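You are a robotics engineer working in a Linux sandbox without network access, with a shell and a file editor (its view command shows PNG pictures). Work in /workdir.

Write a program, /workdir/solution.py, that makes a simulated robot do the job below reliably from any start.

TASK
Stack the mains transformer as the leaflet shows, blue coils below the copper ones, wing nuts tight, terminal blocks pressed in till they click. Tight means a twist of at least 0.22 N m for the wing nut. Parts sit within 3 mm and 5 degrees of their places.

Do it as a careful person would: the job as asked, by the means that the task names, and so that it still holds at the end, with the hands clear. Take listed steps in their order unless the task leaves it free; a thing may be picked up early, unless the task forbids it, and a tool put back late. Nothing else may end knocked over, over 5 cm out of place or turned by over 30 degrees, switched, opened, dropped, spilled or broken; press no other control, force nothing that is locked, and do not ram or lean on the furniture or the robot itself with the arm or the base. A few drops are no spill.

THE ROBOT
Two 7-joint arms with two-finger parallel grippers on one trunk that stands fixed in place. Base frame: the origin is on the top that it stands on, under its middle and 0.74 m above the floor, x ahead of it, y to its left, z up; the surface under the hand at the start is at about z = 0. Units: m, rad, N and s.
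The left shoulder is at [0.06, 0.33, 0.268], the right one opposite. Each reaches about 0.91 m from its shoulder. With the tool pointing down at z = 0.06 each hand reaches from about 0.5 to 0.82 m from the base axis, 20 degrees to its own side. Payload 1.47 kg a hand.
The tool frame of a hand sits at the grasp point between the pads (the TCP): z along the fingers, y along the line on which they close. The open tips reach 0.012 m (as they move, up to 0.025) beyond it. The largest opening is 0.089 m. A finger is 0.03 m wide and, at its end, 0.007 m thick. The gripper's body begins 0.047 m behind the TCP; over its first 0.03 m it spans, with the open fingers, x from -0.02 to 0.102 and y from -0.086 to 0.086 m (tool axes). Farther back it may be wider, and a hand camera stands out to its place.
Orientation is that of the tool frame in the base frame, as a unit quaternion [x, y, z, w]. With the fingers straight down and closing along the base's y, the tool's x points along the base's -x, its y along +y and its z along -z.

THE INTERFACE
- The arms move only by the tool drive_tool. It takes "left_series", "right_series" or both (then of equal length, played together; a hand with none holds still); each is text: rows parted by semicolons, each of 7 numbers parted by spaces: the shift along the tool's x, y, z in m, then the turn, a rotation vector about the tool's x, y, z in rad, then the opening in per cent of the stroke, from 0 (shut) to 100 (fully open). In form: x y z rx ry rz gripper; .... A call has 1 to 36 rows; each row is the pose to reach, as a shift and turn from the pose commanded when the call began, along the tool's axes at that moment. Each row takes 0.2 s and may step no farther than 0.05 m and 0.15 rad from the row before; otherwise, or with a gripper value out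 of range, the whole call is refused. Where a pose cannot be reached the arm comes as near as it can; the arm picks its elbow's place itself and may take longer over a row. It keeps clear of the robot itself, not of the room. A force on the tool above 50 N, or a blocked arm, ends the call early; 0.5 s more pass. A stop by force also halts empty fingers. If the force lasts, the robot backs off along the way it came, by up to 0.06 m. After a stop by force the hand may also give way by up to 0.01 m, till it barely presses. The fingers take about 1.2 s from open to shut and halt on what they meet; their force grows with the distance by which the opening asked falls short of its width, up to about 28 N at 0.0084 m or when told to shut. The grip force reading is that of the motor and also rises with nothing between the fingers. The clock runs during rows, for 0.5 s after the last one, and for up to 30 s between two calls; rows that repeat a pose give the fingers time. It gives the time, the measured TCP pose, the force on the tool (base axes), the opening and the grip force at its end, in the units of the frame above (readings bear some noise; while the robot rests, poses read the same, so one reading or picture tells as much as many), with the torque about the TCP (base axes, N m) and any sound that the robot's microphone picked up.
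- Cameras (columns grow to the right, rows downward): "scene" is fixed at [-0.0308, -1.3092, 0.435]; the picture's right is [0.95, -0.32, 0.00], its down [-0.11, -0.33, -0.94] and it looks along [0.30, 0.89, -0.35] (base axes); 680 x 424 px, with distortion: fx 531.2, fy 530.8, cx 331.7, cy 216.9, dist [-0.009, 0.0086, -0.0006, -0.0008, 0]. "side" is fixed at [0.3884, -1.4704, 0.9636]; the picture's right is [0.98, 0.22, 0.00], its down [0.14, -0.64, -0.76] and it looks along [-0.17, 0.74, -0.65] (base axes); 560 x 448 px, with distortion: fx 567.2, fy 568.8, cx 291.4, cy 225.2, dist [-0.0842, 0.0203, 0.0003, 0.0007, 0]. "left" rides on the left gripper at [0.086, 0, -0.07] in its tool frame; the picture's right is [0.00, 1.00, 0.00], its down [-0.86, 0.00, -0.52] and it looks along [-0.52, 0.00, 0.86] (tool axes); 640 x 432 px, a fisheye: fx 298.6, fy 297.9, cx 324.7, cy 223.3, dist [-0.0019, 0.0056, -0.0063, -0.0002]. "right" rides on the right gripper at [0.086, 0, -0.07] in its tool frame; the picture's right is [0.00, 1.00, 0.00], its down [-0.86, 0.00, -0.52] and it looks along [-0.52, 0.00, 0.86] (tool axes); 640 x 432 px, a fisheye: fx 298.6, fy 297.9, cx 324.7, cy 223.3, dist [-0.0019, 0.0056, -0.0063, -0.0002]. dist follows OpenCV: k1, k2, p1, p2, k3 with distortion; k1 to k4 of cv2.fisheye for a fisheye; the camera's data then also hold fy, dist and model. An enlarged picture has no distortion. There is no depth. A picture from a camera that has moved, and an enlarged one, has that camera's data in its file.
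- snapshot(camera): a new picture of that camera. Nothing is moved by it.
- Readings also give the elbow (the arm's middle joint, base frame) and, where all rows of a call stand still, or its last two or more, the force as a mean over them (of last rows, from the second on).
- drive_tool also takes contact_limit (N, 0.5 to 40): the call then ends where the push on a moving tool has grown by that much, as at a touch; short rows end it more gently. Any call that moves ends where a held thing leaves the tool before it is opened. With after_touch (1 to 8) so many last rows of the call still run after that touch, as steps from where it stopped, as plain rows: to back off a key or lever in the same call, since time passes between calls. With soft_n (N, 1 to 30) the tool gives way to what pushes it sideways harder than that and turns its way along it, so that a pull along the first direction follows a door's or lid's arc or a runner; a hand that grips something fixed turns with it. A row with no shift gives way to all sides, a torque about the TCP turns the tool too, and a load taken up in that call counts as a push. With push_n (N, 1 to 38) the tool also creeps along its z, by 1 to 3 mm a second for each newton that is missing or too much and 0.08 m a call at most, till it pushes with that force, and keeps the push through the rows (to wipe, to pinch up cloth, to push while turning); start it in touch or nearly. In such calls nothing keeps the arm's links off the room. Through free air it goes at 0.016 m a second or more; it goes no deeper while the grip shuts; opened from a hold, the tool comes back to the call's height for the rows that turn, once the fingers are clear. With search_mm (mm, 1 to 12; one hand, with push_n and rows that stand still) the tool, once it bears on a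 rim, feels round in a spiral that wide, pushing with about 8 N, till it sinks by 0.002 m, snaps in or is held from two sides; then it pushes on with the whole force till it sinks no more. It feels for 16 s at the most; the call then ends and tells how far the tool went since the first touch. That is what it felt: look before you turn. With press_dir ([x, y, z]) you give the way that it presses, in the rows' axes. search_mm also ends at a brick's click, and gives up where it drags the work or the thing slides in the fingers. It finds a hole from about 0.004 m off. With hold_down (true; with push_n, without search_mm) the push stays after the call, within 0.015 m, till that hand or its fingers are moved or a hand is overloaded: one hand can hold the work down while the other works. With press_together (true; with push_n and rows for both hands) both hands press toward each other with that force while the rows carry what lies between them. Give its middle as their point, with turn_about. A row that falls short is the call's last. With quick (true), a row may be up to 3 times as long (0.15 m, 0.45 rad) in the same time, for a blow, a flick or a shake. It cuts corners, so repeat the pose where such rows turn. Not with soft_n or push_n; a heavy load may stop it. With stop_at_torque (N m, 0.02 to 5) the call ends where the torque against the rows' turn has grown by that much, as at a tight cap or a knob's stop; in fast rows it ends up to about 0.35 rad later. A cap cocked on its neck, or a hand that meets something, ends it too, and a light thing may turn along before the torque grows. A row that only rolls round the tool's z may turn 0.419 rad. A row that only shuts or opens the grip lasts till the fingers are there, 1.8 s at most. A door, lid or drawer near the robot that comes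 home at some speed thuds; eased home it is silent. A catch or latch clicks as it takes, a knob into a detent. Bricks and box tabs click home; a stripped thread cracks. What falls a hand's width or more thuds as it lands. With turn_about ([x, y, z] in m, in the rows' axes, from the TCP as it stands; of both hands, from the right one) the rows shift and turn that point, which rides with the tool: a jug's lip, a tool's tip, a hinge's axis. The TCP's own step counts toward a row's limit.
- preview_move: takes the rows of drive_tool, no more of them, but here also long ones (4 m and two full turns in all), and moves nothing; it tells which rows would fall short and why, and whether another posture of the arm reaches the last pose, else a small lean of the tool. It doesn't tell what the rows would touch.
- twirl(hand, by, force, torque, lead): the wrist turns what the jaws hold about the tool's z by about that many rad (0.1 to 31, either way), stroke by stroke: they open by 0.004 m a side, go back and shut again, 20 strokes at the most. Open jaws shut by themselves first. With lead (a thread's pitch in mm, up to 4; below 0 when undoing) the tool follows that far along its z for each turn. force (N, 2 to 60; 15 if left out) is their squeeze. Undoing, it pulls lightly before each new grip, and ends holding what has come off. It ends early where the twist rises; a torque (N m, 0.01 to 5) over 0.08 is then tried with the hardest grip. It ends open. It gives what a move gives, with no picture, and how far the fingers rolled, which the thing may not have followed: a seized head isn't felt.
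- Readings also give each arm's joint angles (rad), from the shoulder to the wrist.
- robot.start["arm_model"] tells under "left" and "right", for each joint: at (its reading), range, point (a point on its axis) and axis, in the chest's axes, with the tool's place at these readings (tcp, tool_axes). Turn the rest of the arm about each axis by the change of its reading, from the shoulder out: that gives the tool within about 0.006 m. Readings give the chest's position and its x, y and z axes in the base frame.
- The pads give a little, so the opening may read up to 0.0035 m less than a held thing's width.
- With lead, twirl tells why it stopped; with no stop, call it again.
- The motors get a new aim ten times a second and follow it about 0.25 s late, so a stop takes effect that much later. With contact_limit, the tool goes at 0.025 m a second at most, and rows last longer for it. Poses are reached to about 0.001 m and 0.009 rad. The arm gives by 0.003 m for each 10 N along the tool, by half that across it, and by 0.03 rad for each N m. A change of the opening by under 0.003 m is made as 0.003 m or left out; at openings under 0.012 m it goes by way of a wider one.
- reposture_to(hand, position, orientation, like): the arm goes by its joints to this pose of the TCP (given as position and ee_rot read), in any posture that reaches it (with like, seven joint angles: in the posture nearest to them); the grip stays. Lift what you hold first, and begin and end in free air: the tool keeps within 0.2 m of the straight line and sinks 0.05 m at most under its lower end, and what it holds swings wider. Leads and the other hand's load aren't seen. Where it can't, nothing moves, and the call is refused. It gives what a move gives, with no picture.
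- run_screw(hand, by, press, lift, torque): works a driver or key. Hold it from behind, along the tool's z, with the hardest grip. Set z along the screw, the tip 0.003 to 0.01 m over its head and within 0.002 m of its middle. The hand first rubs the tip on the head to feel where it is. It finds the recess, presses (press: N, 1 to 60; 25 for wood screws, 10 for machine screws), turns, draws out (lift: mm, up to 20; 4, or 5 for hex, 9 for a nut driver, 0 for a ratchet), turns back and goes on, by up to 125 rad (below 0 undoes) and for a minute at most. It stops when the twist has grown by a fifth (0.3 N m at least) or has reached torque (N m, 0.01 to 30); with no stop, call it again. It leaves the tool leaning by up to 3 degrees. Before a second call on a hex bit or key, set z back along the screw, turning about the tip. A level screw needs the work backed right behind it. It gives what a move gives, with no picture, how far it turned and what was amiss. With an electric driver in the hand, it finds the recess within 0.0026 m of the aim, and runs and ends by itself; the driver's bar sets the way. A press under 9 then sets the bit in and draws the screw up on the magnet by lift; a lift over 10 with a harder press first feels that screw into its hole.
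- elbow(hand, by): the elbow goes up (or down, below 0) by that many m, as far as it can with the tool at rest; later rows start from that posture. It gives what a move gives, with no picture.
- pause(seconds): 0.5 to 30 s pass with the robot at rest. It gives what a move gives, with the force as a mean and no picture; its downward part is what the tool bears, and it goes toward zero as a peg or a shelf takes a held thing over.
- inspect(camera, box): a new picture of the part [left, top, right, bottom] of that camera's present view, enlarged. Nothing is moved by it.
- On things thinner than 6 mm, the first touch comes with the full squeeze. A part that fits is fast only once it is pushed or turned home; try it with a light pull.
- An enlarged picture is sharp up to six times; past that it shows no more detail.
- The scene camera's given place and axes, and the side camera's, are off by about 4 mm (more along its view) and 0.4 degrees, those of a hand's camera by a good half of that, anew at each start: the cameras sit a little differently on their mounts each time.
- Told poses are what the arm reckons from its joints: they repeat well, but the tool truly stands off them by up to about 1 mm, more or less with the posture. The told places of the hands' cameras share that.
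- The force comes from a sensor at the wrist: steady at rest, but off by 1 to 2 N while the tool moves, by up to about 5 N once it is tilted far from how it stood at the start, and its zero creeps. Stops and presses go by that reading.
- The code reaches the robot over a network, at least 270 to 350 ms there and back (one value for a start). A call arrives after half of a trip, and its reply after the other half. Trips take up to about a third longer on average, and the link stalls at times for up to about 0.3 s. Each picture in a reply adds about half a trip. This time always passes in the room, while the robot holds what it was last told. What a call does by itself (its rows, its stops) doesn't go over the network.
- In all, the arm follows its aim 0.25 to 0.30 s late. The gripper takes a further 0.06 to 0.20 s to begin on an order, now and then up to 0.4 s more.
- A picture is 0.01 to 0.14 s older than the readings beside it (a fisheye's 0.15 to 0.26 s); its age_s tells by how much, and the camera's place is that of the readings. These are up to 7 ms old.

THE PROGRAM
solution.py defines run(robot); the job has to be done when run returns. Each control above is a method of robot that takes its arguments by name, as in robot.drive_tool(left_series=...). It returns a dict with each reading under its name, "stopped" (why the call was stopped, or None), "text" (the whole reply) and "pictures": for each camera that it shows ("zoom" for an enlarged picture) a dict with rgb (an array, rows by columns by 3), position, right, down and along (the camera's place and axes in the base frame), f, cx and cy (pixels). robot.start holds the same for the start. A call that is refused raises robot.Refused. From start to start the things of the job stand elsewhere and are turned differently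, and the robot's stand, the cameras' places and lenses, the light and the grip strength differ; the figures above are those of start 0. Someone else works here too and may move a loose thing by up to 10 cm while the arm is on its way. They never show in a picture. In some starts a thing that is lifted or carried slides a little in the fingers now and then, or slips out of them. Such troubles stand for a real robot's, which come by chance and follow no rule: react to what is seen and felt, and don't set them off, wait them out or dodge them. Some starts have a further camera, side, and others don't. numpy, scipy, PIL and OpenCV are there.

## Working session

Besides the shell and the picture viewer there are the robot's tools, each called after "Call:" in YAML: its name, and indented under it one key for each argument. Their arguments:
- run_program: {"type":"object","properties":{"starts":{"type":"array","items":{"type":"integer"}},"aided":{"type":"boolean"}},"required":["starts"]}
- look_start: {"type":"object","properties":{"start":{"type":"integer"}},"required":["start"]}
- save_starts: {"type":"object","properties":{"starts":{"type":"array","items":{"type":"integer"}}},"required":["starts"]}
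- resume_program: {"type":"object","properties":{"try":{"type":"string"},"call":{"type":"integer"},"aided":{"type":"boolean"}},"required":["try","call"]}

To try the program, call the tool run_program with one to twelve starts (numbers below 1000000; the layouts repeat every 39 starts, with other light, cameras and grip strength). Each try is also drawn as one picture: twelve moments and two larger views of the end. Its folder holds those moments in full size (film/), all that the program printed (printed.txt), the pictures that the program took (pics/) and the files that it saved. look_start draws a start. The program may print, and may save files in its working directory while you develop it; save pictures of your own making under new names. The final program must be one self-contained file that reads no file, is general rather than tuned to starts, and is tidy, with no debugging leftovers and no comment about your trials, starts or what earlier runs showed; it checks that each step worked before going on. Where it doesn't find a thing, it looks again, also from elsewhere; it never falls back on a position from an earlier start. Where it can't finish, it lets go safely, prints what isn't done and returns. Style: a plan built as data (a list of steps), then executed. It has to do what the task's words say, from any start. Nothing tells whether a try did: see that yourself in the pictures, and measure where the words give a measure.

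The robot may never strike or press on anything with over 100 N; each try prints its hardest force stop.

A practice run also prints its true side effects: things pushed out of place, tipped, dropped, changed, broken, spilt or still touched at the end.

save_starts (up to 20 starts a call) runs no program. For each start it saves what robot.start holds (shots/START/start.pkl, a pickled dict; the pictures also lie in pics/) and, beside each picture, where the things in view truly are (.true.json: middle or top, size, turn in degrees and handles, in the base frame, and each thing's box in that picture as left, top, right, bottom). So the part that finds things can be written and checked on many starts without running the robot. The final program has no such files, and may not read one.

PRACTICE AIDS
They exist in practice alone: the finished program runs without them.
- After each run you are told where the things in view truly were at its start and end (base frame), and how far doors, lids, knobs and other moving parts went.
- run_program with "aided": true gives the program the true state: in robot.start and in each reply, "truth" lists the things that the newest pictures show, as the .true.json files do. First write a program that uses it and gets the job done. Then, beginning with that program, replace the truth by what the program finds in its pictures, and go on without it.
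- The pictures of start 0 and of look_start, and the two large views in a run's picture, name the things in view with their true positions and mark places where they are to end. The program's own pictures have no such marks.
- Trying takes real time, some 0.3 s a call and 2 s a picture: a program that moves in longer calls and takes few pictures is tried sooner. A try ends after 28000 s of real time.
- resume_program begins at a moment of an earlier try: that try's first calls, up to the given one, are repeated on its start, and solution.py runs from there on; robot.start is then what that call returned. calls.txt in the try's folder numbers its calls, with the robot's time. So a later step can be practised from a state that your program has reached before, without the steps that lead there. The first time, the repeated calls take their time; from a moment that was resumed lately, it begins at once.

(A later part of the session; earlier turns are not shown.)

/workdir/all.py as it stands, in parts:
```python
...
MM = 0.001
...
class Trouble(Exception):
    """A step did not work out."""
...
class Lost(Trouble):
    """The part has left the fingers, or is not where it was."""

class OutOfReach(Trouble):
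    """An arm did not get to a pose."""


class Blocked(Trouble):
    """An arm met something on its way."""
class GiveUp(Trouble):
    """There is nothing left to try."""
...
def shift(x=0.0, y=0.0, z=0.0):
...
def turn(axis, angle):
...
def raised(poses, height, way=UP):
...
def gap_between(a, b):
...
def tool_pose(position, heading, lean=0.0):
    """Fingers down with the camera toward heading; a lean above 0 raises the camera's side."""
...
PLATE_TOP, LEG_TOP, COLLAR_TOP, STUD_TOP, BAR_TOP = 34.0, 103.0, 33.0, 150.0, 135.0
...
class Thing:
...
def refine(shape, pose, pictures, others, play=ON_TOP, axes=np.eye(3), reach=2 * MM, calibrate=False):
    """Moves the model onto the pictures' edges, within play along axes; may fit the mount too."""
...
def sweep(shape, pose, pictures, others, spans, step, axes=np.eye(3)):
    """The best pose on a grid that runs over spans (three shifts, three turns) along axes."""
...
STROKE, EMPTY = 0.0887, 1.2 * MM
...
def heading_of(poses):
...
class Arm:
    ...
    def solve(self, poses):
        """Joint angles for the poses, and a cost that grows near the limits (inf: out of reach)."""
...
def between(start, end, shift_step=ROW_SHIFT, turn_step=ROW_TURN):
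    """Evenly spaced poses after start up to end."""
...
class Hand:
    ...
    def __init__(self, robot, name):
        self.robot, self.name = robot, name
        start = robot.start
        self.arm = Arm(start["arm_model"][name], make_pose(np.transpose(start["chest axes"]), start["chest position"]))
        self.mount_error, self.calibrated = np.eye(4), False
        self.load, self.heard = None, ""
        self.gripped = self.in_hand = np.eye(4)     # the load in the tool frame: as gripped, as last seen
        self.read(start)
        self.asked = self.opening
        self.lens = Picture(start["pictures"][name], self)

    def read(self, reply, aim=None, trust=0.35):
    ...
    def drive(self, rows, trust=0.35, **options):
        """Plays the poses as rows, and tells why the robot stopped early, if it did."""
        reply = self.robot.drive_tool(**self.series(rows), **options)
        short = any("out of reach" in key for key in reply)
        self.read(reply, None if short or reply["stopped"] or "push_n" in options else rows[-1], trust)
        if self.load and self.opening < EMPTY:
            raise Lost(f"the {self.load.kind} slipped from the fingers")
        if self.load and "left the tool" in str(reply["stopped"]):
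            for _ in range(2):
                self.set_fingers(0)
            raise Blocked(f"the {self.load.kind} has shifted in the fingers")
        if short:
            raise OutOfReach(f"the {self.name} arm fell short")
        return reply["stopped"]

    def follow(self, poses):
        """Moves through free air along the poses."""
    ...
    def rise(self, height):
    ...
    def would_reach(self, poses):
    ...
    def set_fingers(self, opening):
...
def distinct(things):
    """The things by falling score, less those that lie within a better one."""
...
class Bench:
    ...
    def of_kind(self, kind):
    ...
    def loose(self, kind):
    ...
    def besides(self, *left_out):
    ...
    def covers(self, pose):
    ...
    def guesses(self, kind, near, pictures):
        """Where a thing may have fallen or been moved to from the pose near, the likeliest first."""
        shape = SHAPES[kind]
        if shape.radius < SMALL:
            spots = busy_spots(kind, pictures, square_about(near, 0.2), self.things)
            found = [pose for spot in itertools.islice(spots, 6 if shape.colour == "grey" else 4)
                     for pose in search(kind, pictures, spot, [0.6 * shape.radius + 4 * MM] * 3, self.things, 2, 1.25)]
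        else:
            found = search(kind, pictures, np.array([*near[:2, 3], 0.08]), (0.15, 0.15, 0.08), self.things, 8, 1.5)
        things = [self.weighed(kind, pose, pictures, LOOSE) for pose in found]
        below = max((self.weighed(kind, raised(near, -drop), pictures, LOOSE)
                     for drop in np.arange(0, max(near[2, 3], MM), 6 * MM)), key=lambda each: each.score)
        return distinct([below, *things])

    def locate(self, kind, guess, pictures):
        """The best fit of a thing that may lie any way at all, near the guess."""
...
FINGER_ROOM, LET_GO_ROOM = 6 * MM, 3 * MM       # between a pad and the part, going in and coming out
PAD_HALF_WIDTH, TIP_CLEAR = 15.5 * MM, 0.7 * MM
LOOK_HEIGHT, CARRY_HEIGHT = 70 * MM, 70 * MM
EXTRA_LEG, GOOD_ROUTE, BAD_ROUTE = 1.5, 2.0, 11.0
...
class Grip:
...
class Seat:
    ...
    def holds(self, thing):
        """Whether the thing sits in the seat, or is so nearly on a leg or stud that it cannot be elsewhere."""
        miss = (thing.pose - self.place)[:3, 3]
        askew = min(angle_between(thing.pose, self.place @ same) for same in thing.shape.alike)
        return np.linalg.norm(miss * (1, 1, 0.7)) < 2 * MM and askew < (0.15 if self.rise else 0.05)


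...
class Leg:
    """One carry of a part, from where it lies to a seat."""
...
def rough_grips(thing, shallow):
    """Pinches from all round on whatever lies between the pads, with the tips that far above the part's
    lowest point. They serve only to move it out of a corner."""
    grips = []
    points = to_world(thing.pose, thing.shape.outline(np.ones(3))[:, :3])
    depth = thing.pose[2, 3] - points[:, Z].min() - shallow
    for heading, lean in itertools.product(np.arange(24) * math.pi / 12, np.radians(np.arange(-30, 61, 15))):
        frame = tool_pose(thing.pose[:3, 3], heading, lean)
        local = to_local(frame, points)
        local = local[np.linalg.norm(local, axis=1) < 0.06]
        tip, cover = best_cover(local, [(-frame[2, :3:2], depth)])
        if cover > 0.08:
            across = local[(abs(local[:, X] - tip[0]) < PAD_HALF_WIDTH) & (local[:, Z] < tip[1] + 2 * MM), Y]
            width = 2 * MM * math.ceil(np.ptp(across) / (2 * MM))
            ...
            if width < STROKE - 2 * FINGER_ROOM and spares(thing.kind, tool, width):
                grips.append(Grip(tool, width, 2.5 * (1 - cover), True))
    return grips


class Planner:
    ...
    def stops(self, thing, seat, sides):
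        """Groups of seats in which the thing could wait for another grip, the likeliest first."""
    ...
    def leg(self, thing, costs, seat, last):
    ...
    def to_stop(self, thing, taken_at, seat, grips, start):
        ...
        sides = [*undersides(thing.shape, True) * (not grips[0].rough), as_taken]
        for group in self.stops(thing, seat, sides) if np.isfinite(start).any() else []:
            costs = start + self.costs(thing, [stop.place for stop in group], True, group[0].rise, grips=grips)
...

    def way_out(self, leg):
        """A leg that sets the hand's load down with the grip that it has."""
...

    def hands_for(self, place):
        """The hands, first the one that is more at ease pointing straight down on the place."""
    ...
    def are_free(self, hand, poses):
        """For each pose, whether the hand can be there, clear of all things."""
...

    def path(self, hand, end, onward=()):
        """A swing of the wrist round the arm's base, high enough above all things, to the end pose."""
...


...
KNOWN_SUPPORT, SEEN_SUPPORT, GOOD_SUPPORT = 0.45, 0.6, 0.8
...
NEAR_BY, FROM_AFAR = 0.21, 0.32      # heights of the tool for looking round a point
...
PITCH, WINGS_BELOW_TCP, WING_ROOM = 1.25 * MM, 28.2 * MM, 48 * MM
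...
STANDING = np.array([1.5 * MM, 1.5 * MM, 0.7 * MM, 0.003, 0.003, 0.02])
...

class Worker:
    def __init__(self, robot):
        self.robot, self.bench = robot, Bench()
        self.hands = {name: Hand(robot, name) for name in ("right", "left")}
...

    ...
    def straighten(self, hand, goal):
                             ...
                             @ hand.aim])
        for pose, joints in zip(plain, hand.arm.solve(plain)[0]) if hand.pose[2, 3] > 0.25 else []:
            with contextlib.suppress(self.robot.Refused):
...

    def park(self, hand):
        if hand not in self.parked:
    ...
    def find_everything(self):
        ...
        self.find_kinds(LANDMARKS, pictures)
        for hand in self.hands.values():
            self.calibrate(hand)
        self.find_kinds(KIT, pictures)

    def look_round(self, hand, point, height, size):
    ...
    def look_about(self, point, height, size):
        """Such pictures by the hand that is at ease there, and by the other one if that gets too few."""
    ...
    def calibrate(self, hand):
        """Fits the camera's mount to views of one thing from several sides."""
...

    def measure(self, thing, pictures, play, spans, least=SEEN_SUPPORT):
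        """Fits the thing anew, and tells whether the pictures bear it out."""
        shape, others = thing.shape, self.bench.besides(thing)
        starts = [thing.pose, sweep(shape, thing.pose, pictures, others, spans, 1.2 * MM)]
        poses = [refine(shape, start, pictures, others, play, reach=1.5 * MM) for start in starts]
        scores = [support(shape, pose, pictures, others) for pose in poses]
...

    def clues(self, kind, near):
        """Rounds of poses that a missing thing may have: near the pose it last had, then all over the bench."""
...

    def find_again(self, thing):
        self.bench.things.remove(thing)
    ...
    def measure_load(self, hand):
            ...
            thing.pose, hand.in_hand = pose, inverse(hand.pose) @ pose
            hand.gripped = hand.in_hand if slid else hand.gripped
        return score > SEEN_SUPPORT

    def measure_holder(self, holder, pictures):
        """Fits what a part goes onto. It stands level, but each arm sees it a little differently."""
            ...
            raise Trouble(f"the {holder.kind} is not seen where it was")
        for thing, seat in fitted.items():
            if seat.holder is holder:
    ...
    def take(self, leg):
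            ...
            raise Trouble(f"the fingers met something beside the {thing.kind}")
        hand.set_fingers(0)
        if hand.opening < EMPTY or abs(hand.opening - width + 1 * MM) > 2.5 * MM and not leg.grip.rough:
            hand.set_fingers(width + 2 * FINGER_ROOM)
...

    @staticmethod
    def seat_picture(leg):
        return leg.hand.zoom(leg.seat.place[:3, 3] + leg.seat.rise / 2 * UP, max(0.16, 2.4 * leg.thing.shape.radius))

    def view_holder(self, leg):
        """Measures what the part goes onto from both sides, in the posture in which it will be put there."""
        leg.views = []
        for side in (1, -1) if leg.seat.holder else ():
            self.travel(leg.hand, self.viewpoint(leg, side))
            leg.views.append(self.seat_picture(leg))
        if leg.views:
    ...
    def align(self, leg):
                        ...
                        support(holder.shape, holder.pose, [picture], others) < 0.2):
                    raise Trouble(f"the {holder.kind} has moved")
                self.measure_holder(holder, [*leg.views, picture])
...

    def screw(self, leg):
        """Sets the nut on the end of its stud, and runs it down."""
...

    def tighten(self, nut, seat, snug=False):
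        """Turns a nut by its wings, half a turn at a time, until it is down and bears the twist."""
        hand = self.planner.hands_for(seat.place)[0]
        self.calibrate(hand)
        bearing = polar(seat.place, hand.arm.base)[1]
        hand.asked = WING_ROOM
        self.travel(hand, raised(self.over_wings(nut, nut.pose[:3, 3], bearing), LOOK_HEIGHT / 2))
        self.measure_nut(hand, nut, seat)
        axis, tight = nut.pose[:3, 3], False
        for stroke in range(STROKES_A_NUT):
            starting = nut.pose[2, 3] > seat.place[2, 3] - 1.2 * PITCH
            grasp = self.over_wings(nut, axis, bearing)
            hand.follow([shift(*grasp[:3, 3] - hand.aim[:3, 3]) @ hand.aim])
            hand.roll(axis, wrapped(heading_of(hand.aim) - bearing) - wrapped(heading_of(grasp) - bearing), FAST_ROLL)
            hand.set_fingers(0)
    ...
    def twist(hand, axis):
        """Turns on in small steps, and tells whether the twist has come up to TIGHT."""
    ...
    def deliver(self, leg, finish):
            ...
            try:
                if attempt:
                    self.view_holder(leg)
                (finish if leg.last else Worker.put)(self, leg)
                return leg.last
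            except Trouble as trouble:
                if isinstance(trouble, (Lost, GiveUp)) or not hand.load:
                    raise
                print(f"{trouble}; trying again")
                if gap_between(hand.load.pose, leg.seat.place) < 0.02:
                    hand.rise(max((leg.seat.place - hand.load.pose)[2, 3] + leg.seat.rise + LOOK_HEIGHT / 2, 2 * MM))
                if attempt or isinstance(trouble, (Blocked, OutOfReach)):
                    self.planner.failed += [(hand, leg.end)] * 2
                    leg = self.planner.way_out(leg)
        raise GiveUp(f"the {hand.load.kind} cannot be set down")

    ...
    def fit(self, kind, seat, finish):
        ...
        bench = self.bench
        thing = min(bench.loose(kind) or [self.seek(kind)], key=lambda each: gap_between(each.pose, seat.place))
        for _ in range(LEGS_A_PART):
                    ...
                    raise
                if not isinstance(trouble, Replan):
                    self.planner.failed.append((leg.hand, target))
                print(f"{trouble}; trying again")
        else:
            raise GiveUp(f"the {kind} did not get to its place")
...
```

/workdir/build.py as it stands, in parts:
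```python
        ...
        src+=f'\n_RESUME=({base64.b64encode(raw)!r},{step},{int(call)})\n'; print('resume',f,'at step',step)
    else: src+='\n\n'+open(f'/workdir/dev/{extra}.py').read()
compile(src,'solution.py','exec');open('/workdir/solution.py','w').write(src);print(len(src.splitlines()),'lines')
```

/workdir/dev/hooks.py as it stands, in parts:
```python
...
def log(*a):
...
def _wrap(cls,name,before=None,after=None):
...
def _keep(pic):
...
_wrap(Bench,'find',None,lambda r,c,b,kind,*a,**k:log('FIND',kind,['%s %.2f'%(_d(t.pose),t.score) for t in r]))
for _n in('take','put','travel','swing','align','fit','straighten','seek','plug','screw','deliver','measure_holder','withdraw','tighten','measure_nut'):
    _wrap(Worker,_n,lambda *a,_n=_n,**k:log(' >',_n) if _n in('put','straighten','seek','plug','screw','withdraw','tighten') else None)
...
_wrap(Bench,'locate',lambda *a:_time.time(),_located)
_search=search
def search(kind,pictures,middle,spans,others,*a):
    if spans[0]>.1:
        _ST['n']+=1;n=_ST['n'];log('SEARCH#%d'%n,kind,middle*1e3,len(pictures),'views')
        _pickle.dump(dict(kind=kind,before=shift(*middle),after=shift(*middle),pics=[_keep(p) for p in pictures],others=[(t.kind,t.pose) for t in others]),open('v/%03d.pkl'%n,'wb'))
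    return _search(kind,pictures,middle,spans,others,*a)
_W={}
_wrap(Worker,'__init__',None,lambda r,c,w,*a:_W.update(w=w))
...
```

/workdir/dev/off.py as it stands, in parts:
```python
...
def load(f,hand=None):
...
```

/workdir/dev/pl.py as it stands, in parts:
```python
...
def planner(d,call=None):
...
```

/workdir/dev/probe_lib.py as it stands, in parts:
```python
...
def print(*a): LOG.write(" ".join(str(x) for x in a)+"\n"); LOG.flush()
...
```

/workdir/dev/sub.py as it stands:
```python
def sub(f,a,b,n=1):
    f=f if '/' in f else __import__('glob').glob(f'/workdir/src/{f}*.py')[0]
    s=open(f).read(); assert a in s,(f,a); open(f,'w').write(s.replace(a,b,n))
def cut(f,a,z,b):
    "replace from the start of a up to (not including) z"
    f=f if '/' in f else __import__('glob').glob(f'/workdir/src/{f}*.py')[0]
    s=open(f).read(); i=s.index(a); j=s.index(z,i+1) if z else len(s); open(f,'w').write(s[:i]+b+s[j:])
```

```bash
cd /workdir && cat > /tmp/e5.py <<'EOF'
import sys;sys.path.append('dev')
from sub import *
# --- troubles
sub('a','''class OutOfReach(Trouble):''','''class Moved(Trouble):
    """What the part goes onto is not where it was."""


class OutOfReach(Trouble):''')
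# --- hand
sub('d','''        self.asked = self.opening
        self.lens''','''        self.asked, self.empty = self.opening, EMPTY    # the opening asked for, and that under which the load is gone
        self.lens''')
sub('d','''        if self.load and self.opening < EMPTY:
            raise Lost(f"the {self.load.kind} slipped from the fingers")
        if self.load and "left the tool" in str(reply["stopped"]):
            for _ in range(2):
                self.set_fingers(0)
            raise Blocked(f"the {self.load.kind} has shifted in the fingers")
        if short:
            raise OutOfReach(f"the {self.name} arm fell short")
        return reply["stopped"]
''','''        self.check_load(reply)
        if short:
            raise OutOfReach(f"the {self.name} arm fell short")
        return reply["stopped"]

    def check_load(self, reply):
        if self.load and self.opening < self.empty:
            raise Lost(f"the {self.load.kind} slipped from the fingers")
        if self.load and "left the tool" in str(reply["stopped"]):
            for _ in range(2):
                self.set_fingers(self.asked)
            raise Blocked(f"the {self.load.kind} has shifted in the fingers")

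    def reposture(self, pose):
        """Goes by the joints to a plain posture at the pose, and tells whether the robot would."""
        try:
            reply = self.robot.reposture_to(hand=self.name, position=pose[:3, 3].tolist(),
                                            orientation=Rotation.from_matrix(pose[:3, :3]).as_quat().tolist(),
                                            like=self.arm.solve(pose[None])[0][0].tolist())
        except self.robot.Refused:
            return False
        self.read(reply)
        self.check_load(reply)
        return True
''')
# --- planner
sub('f','''                grips.append(Grip(tool, width, 2.5 * (1 - cover), True))
    return grips
''','''                grips.append(Grip(tool, width, 2.5 * (1 - cover), True))
    narrowest = min((grip.width for grip in grips), default=0)
    return [replace(grip, cost=grip.cost + min(14 * (grip.width / narrowest - 1), 6)) for grip in grips]
''')
cut('f','        for group in self.stops(thing, seat, sides) if np.isfinite(start).any() else []:','    def way_out(','''        legs = []
        for group in self.stops(thing, seat, sides) if np.isfinite(start).any() else []:
            costs = start + self.costs(thing, [stop.place for stop in group], True, group[0].rise, grips=grips)
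            if np.isfinite(costs.min()):
                stop, hand, grip = np.unravel_index(costs.argmin(), costs.shape)
                legs.append((costs.min() + 0.3 * len(legs),
                             Leg(thing, self.hands[hand], grips[grip], group[stop], False, taken_at=taken_at)))
                if costs.min() - start.min() < GOOD_ROUTE + len(legs) or len(legs) > 4:
                    break
        if not legs:
            raise GiveUp(f"there is no way to set the {thing.kind} down elsewhere")
        return min(legs, key=lambda entry: entry[0])[1]

''')
sub('f','''    def path(self, hand, end, onward=()):''','''    def retreat(self, hand, goal):
        """A way to one side and up, for a hand that cannot simply rise; the side toward the goal comes first."""
        start, ahead = hand.aim, math.atan2(*(goal - hand.aim)[1::-1, 3])
        upright = tool_pose(start[:3, 3], heading_of(start))
        for step, angle, pose in itertools.product((0.08, 0.16), (0, 0.9, -0.9, 1.8, -1.8, math.pi), (start, upright)):
            aside = shift(step * math.cos(ahead + angle), step * math.sin(ahead + angle)) @ pose
            poses = between(start, aside) + between(aside, raised(aside, max(HIGH_UP + 0.03 - aside[2, 3], 0.02)))
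            if self.are_free(hand, np.array(poses)).all() and hand.would_reach(poses):
                return poses
        return []

    def path(self, hand, end, onward=()):''')
sub('f','LOOK_HEIGHT, CARRY_HEIGHT = 70 * MM, 70 * MM','LOOK_HEIGHT, CARRY_HEIGHT, HIGH_UP = 70 * MM, 70 * MM, 0.25')
sub('f','''        return np.linalg.norm(miss * (1, 1, 0.7)) < 2 * MM and askew < (0.15 if self.rise else 0.05)''',
'''        sideways, turned = (4 * MM, 0.15) if self.rise else (2 * MM, 0.05)
        return np.linalg.norm(miss / (sideways, sideways, 3 * MM)) < 1 and askew < turned''')
# --- worker
cut('g','        for pose, joints in zip(plain, hand.arm.solve(plain)[0])','    def park(','''        for pose in plain:
            if hand.pose[2, 3] < HIGH_UP or not hand.reposture(pose):
                hand.follow(self.planner.retreat(hand, pose))
                if hand.pose[2, 3] > HIGH_UP:
                    hand.reposture(pose)

''')
cut('g','    def measure(self, thing','        poses = [refine(shape, start','''    def measure(self, thing, pictures, play, spans, least=SEEN_SUPPORT):
        """Fits the thing anew, and tells whether the pictures bear it out."""
        shape, others, step = thing.shape, self.bench.besides(thing), max(1.2 * MM, spans[X] / 25)
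        starts = [thing.pose, sweep(shape, thing.pose, pictures, others, spans, step)]
''')
sub('g','poses = [refine(shape, start, pictures, others, play, reach=1.5 * MM) for start in starts]','poses = [refine(shape, start, pictures, others, play, reach=1.25 * step) for start in starts]')
cut('g','    def clues(self','    def find_again(','''    def look_wide(self, place):
        return self.look_about(np.array([*place[:2, 3], 0.03]), FROM_AFAR, 0.4)

    def clues(self, kind, near):
        """Rounds of guesses worth a closer look: round the pose near, and then all over the bench."""
        core = self.bench.of_kind("core")[0]
        tiles = [shift(x, self.bench.room.pose[1, 3] + y) for x, y in TILES]
        for count, place in enumerate([near, *sorted(tiles, key=lambda tile: gap_between(tile, near))]):
            pictures = self.look_wide(place)
            if len(pictures) > 1:
                if not count and gap_between(near, core.pose) < 0.12:
                    with contextlib.suppress(Moved):
                        self.measure_holder(core, pictures)
                guesses = self.bench.guesses(kind, place, pictures)
                yield [guess.pose for rank, guess in enumerate(guesses[:4]) if self.bench.covers(guess.pose)
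                       and guess.score > (KNOWN_SUPPORT if count else 0.1 * rank)]

    def seek(self, kind, near):
        """Finds one more thing of the kind, and makes sure of it from close by."""
        best = Thing(kind, near)
        for guesses in self.clues(kind, near):
            for guess in guesses:
                height, size = max(NEAR_BY, guess[2, 3] + 0.12), 2 * best.shape.radius + 0.07
                pictures = self.look_about(guess[:3, 3], height, size)
                if len(pictures) > 1:
                    best = max(best, self.bench.locate(kind, guess, pictures), key=lambda each: each.score)
                if best.score > GOOD_SUPPORT:
                    break
            if best.score > SEEN_SUPPORT:
                self.bench.things.append(best)
                return best
        raise GiveUp(f"a {kind} is nowhere to be seen")

''')
sub('g','''

class Worker:''','''TILES = list(itertools.product((0.15, 0.43), (-0.39, -0.13, 0.13, 0.39)))     # to search, with y from the core


class Worker:''')
cut('g','    def measure_holder(self','        for thing, seat in fitted.items():','''    def measure_holder(self, holder, pictures, widest=15 * MM):
        """Fits what a part goes onto. It stands level, but each arm sees it a little differently."""
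        fitted, before = self.bench.fitted, holder.pose
        level = fitted[holder].pose[2, 3] if holder in fitted else 0.0
        holder.pose = shift(*before[:2, 3], level) @ turn(Z, math.atan2(before[1, 0], before[0, 0]))
        if not any(self.measure(holder, pictures, STANDING, (span, span, 0, 0, 0, 6 * span), least)
                   for span, least in ((3.6 * MM, SEEN_SUPPORT), (widest, KNOWN_SUPPORT))):
            raise Moved(f"the {holder.kind} is not seen where it was")
''')
sub('g','raise Trouble(f"the {holder.kind} has moved")','raise Moved(f"the {holder.kind} has moved")')
sub('g','''        hand.set_fingers(0)
        if hand.opening < EMPTY or abs(''','''        hand.empty = max(width - 7 * MM, EMPTY) if not leg.grip.rough else EMPTY
        hand.set_fingers(max(hand.empty - 5 * MM, 0))
        if hand.opening < hand.empty or abs(''')
sub('g','thing = min(bench.loose(kind) or [self.seek(kind)], key=lambda each: gap_between(each.pose, seat.place))',
'''loose = bench.loose(kind) or [self.seek(kind, seat.place)]
        thing = min(loose, key=lambda each: gap_between(each.pose, seat.place))''')
sub('g','''                for hand in self.hands.values():
                    hand.load = None
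                thing = self.find_again(thing)
''','''                for hand in self.hands.values():
                    self.free(hand)
                thing = self.find_again(thing)
''')
sub('g','''                if not isinstance(trouble, Replan):
                    self.planner.failed.append((leg.hand, target))
                print(f"{trouble}; trying again")
''','''                print(f"{trouble}; trying again")
                if not isinstance(trouble, Replan):
                    self.planner.failed.append((leg.hand, target))
                if isinstance(trouble, Moved):
                    with contextlib.suppress(Moved):
                        self.measure_holder(leg.seat.holder, self.look_wide(leg.seat.holder.pose), 0.11)
''')
sub('g','''    def screw(self, leg):''','''    @staticmethod
    def free(hand):
        """Opens the fingers that have lost their load, and lifts them clear of what they may have closed on."""
        if hand.load:
            hand.load = None
            hand.set_fingers(max(hand.opening + 2 * LET_GO_ROOM, hand.empty + 2 * FINGER_ROOM))
            with contextlib.suppress(OutOfReach):
                hand.rise(np.clip(STUD_TOP * MM + 0.03 - hand.pose[2, 3], 2 * MM, LOOK_HEIGHT))

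    def screw(self, leg):''')
sub('e','''        return distinct([below, *things])
''','''        return distinct([replace(below, score=below.score + 0.15), *things])
''')
EOF
python3 /tmp/e5.py && python3 - <<'EOF'
import sys;sys.path.append('/workdir/dev')
from sub import *
sub('/workdir/dev/hooks.py','''_search=search
def search(kind,pictures,middle,spans,others,*a):
    if spans[0]>.1:
        _ST['n']+=1;n=_ST['n'];log('SEARCH#%d'%n,kind,middle*1e3,len(pictures),'views')
        _pickle.dump(dict(kind=kind,before=shift(*middle),after=shift(*middle),pics=[_keep(p) for p in pictures],others=[(t.kind,t.pose) for t in others]),open('v/%03d.pkl'%n,'wb'))
    return _search(kind,pictures,middle,spans,others,*a)
''','''def _searching(b,kind,near,pictures):
    _ST['n']+=1;n=_ST['n'];log('SEARCH#%d'%n,kind,near[:3,3]*1e3,len(pictures),'views')
    _pickle.dump(dict(kind=kind,before=near,after=near,pics=[_keep(p) for p in pictures],others=[(t.kind,t.pose) for t in b.things]),open('v/%03d.pkl'%n,'wb'))
_wrap(Bench,'guesses',_searching,lambda r,*a:log('  GUESSES',['%.0f %.0f %.0f s%.2f'%(*t.pose[:3,3]*1e3,t.score) for t in r[:4]]))
_wrap(Planner,'retreat',None,lambda r,*a:log('RETREAT',len(r)))
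''')
EOF
cd /workdir; sed -n '/def free(/,/def screw/p;/def fit(/,/def retighten/p' src/g_worker.py; python3 build.py hooks few; python3 -m pyflakes all.py 2>/dev/null | head
```

```text
    def free(hand):
        """Opens the fingers that have lost their load, and lifts them clear of what they may have closed on."""
        if hand.load:
            hand.load = None
            hand.set_fingers(max(hand.opening + 2 * LET_GO_ROOM, hand.empty + 2 * FINGER_ROOM))
            with contextlib.suppress(OutOfReach):
                hand.rise(np.clip(STUD_TOP * MM + 0.03 - hand.pose[2, 3], 2 * MM, LOOK_HEIGHT))

    def screw(self, leg):
    def fit(self, kind, seat, finish):
        """Brings a part of the kind to the seat, with stops on the way where needed."""
        bench = self.bench
        loose = bench.loose(kind) or [self.seek(kind, seat.place)]
        thing = min(loose, key=lambda each: gap_between(each.pose, seat.place))
        for _ in range(LEGS_A_PART):
            if finish is Worker.put and seat.holds(thing):
                break
            try:
                leg = self.planner.first_leg(thing, seat)
                target = leg.end
                self.calibrate(leg.hand)
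                self.view_holder(leg)
                if leg.last and kind == "bar":
                    self.put_right(leg.views)
                target = leg.start
                self.take(leg)
                if self.deliver(leg, finish):
                    break
            except Lost as trouble:
                print(f"{trouble}; looking for it")
                for hand in self.hands.values():
                    self.free(hand)
                thing = self.find_again(thing)
            except Trouble as trouble:
                if isinstance(trouble, GiveUp) or leg.hand.load:
                    raise
                print(f"{trouble}; trying again")
                if not isinstance(trouble, Replan):
                    self.planner.failed.append((leg.hand, target))
                if isinstance(trouble, Moved):
                    with contextlib.suppress(Moved):
                        self.measure_holder(leg.seat.holder, self.look_wide(leg.seat.holder.pose), 0.11)
        else:
            raise GiveUp(f"the {kind} did not get to its place")
        bench.fitted[thing] = seat

    def retighten(self):
2448 lines
```

```bash
cd /workdir && cat > /tmp/e6.py <<'EOF'
import sys;sys.path.append('dev')
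from sub import *
sub('g','''        hand.gripped = hand.in_hand
        hand.rise(40 * MM)
''','''        hand.gripped = hand.in_hand
''')
sub('g','''                if attempt:
                    self.view_holder(leg)
''','''                if attempt:
                    self.view_holder(leg)
                else:
                    hand.rise(40 * MM)
''')
sub('g','''                if gap_between(hand.load.pose, leg.seat.place) < 0.02:
                    hand.rise(max((leg.seat.place - hand.load.pose)[2, 3] + leg.seat.rise + LOOK_HEIGHT / 2, 2 * MM))
''','''                depth = (leg.seat.place - hand.load.pose)[2, 3] + leg.seat.rise
                if gap_between(hand.load.pose, leg.seat.place) < 0.02:
                    with contextlib.suppress(Blocked, OutOfReach):
                        hand.rise(max(depth + LOOK_HEIGHT / 2, 2 * MM))
''')
sub('g','''            with contextlib.suppress(OutOfReach):
                hand.rise(np.clip(STUD_TOP''','''            with contextlib.suppress(Blocked, OutOfReach):
                hand.rise(np.clip(STUD_TOP''')
sub('g','''    def tighten(self, nut, seat, snug=False):
        """Turns a nut by its wings, half a turn at a time, until it is down and bears the twist."""
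        hand = self.planner.hands_for(seat.place)[0]
        self.calibrate(hand)
''','''    def tighten(self, nut, seat, snug=False):
        """Runs a nut down with the hand that is at ease there; if that is hindered, the hands take turns."""
        for hand in self.planner.hands_for(seat.place) * 2:
            try:
                self.calibrate(hand)
                return self.run_down(hand, nut, seat, snug)
            except (Blocked, OutOfReach) as trouble:
                print(f"{trouble}; trying again")
                hand.set_fingers(WING_ROOM)
        raise GiveUp("no hand can turn the nut")

    def run_down(self, hand, nut, seat, snug):
        """Turns a nut by its wings, half a turn at a time, until it is down and bears the twist."""
''')
sub('dev/hooks.py',"'tighten','measure_nut')","'tighten','run_down','measure_nut')")
EOF
python3 /tmp/e6.py && python3 build.py hooks few && python3 -c "
import sys;sys.path.append('dev')
import off" && awk 'length>120{print FILENAME":"FNR": "length}' src/*.py; rm -rf src_039; cp -r src src_039
```

```text
2460 lines
src/c_vision.py:125: 121
src/c_vision.py:158: 124
src/c_vision.py:237: 122
src/c_vision.py:285: 121
src/f_planner.py:112: 124
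src/f_planner.py:160: 121
src/f_planner.py:177: 121
src/g_worker.py:293: 122
```

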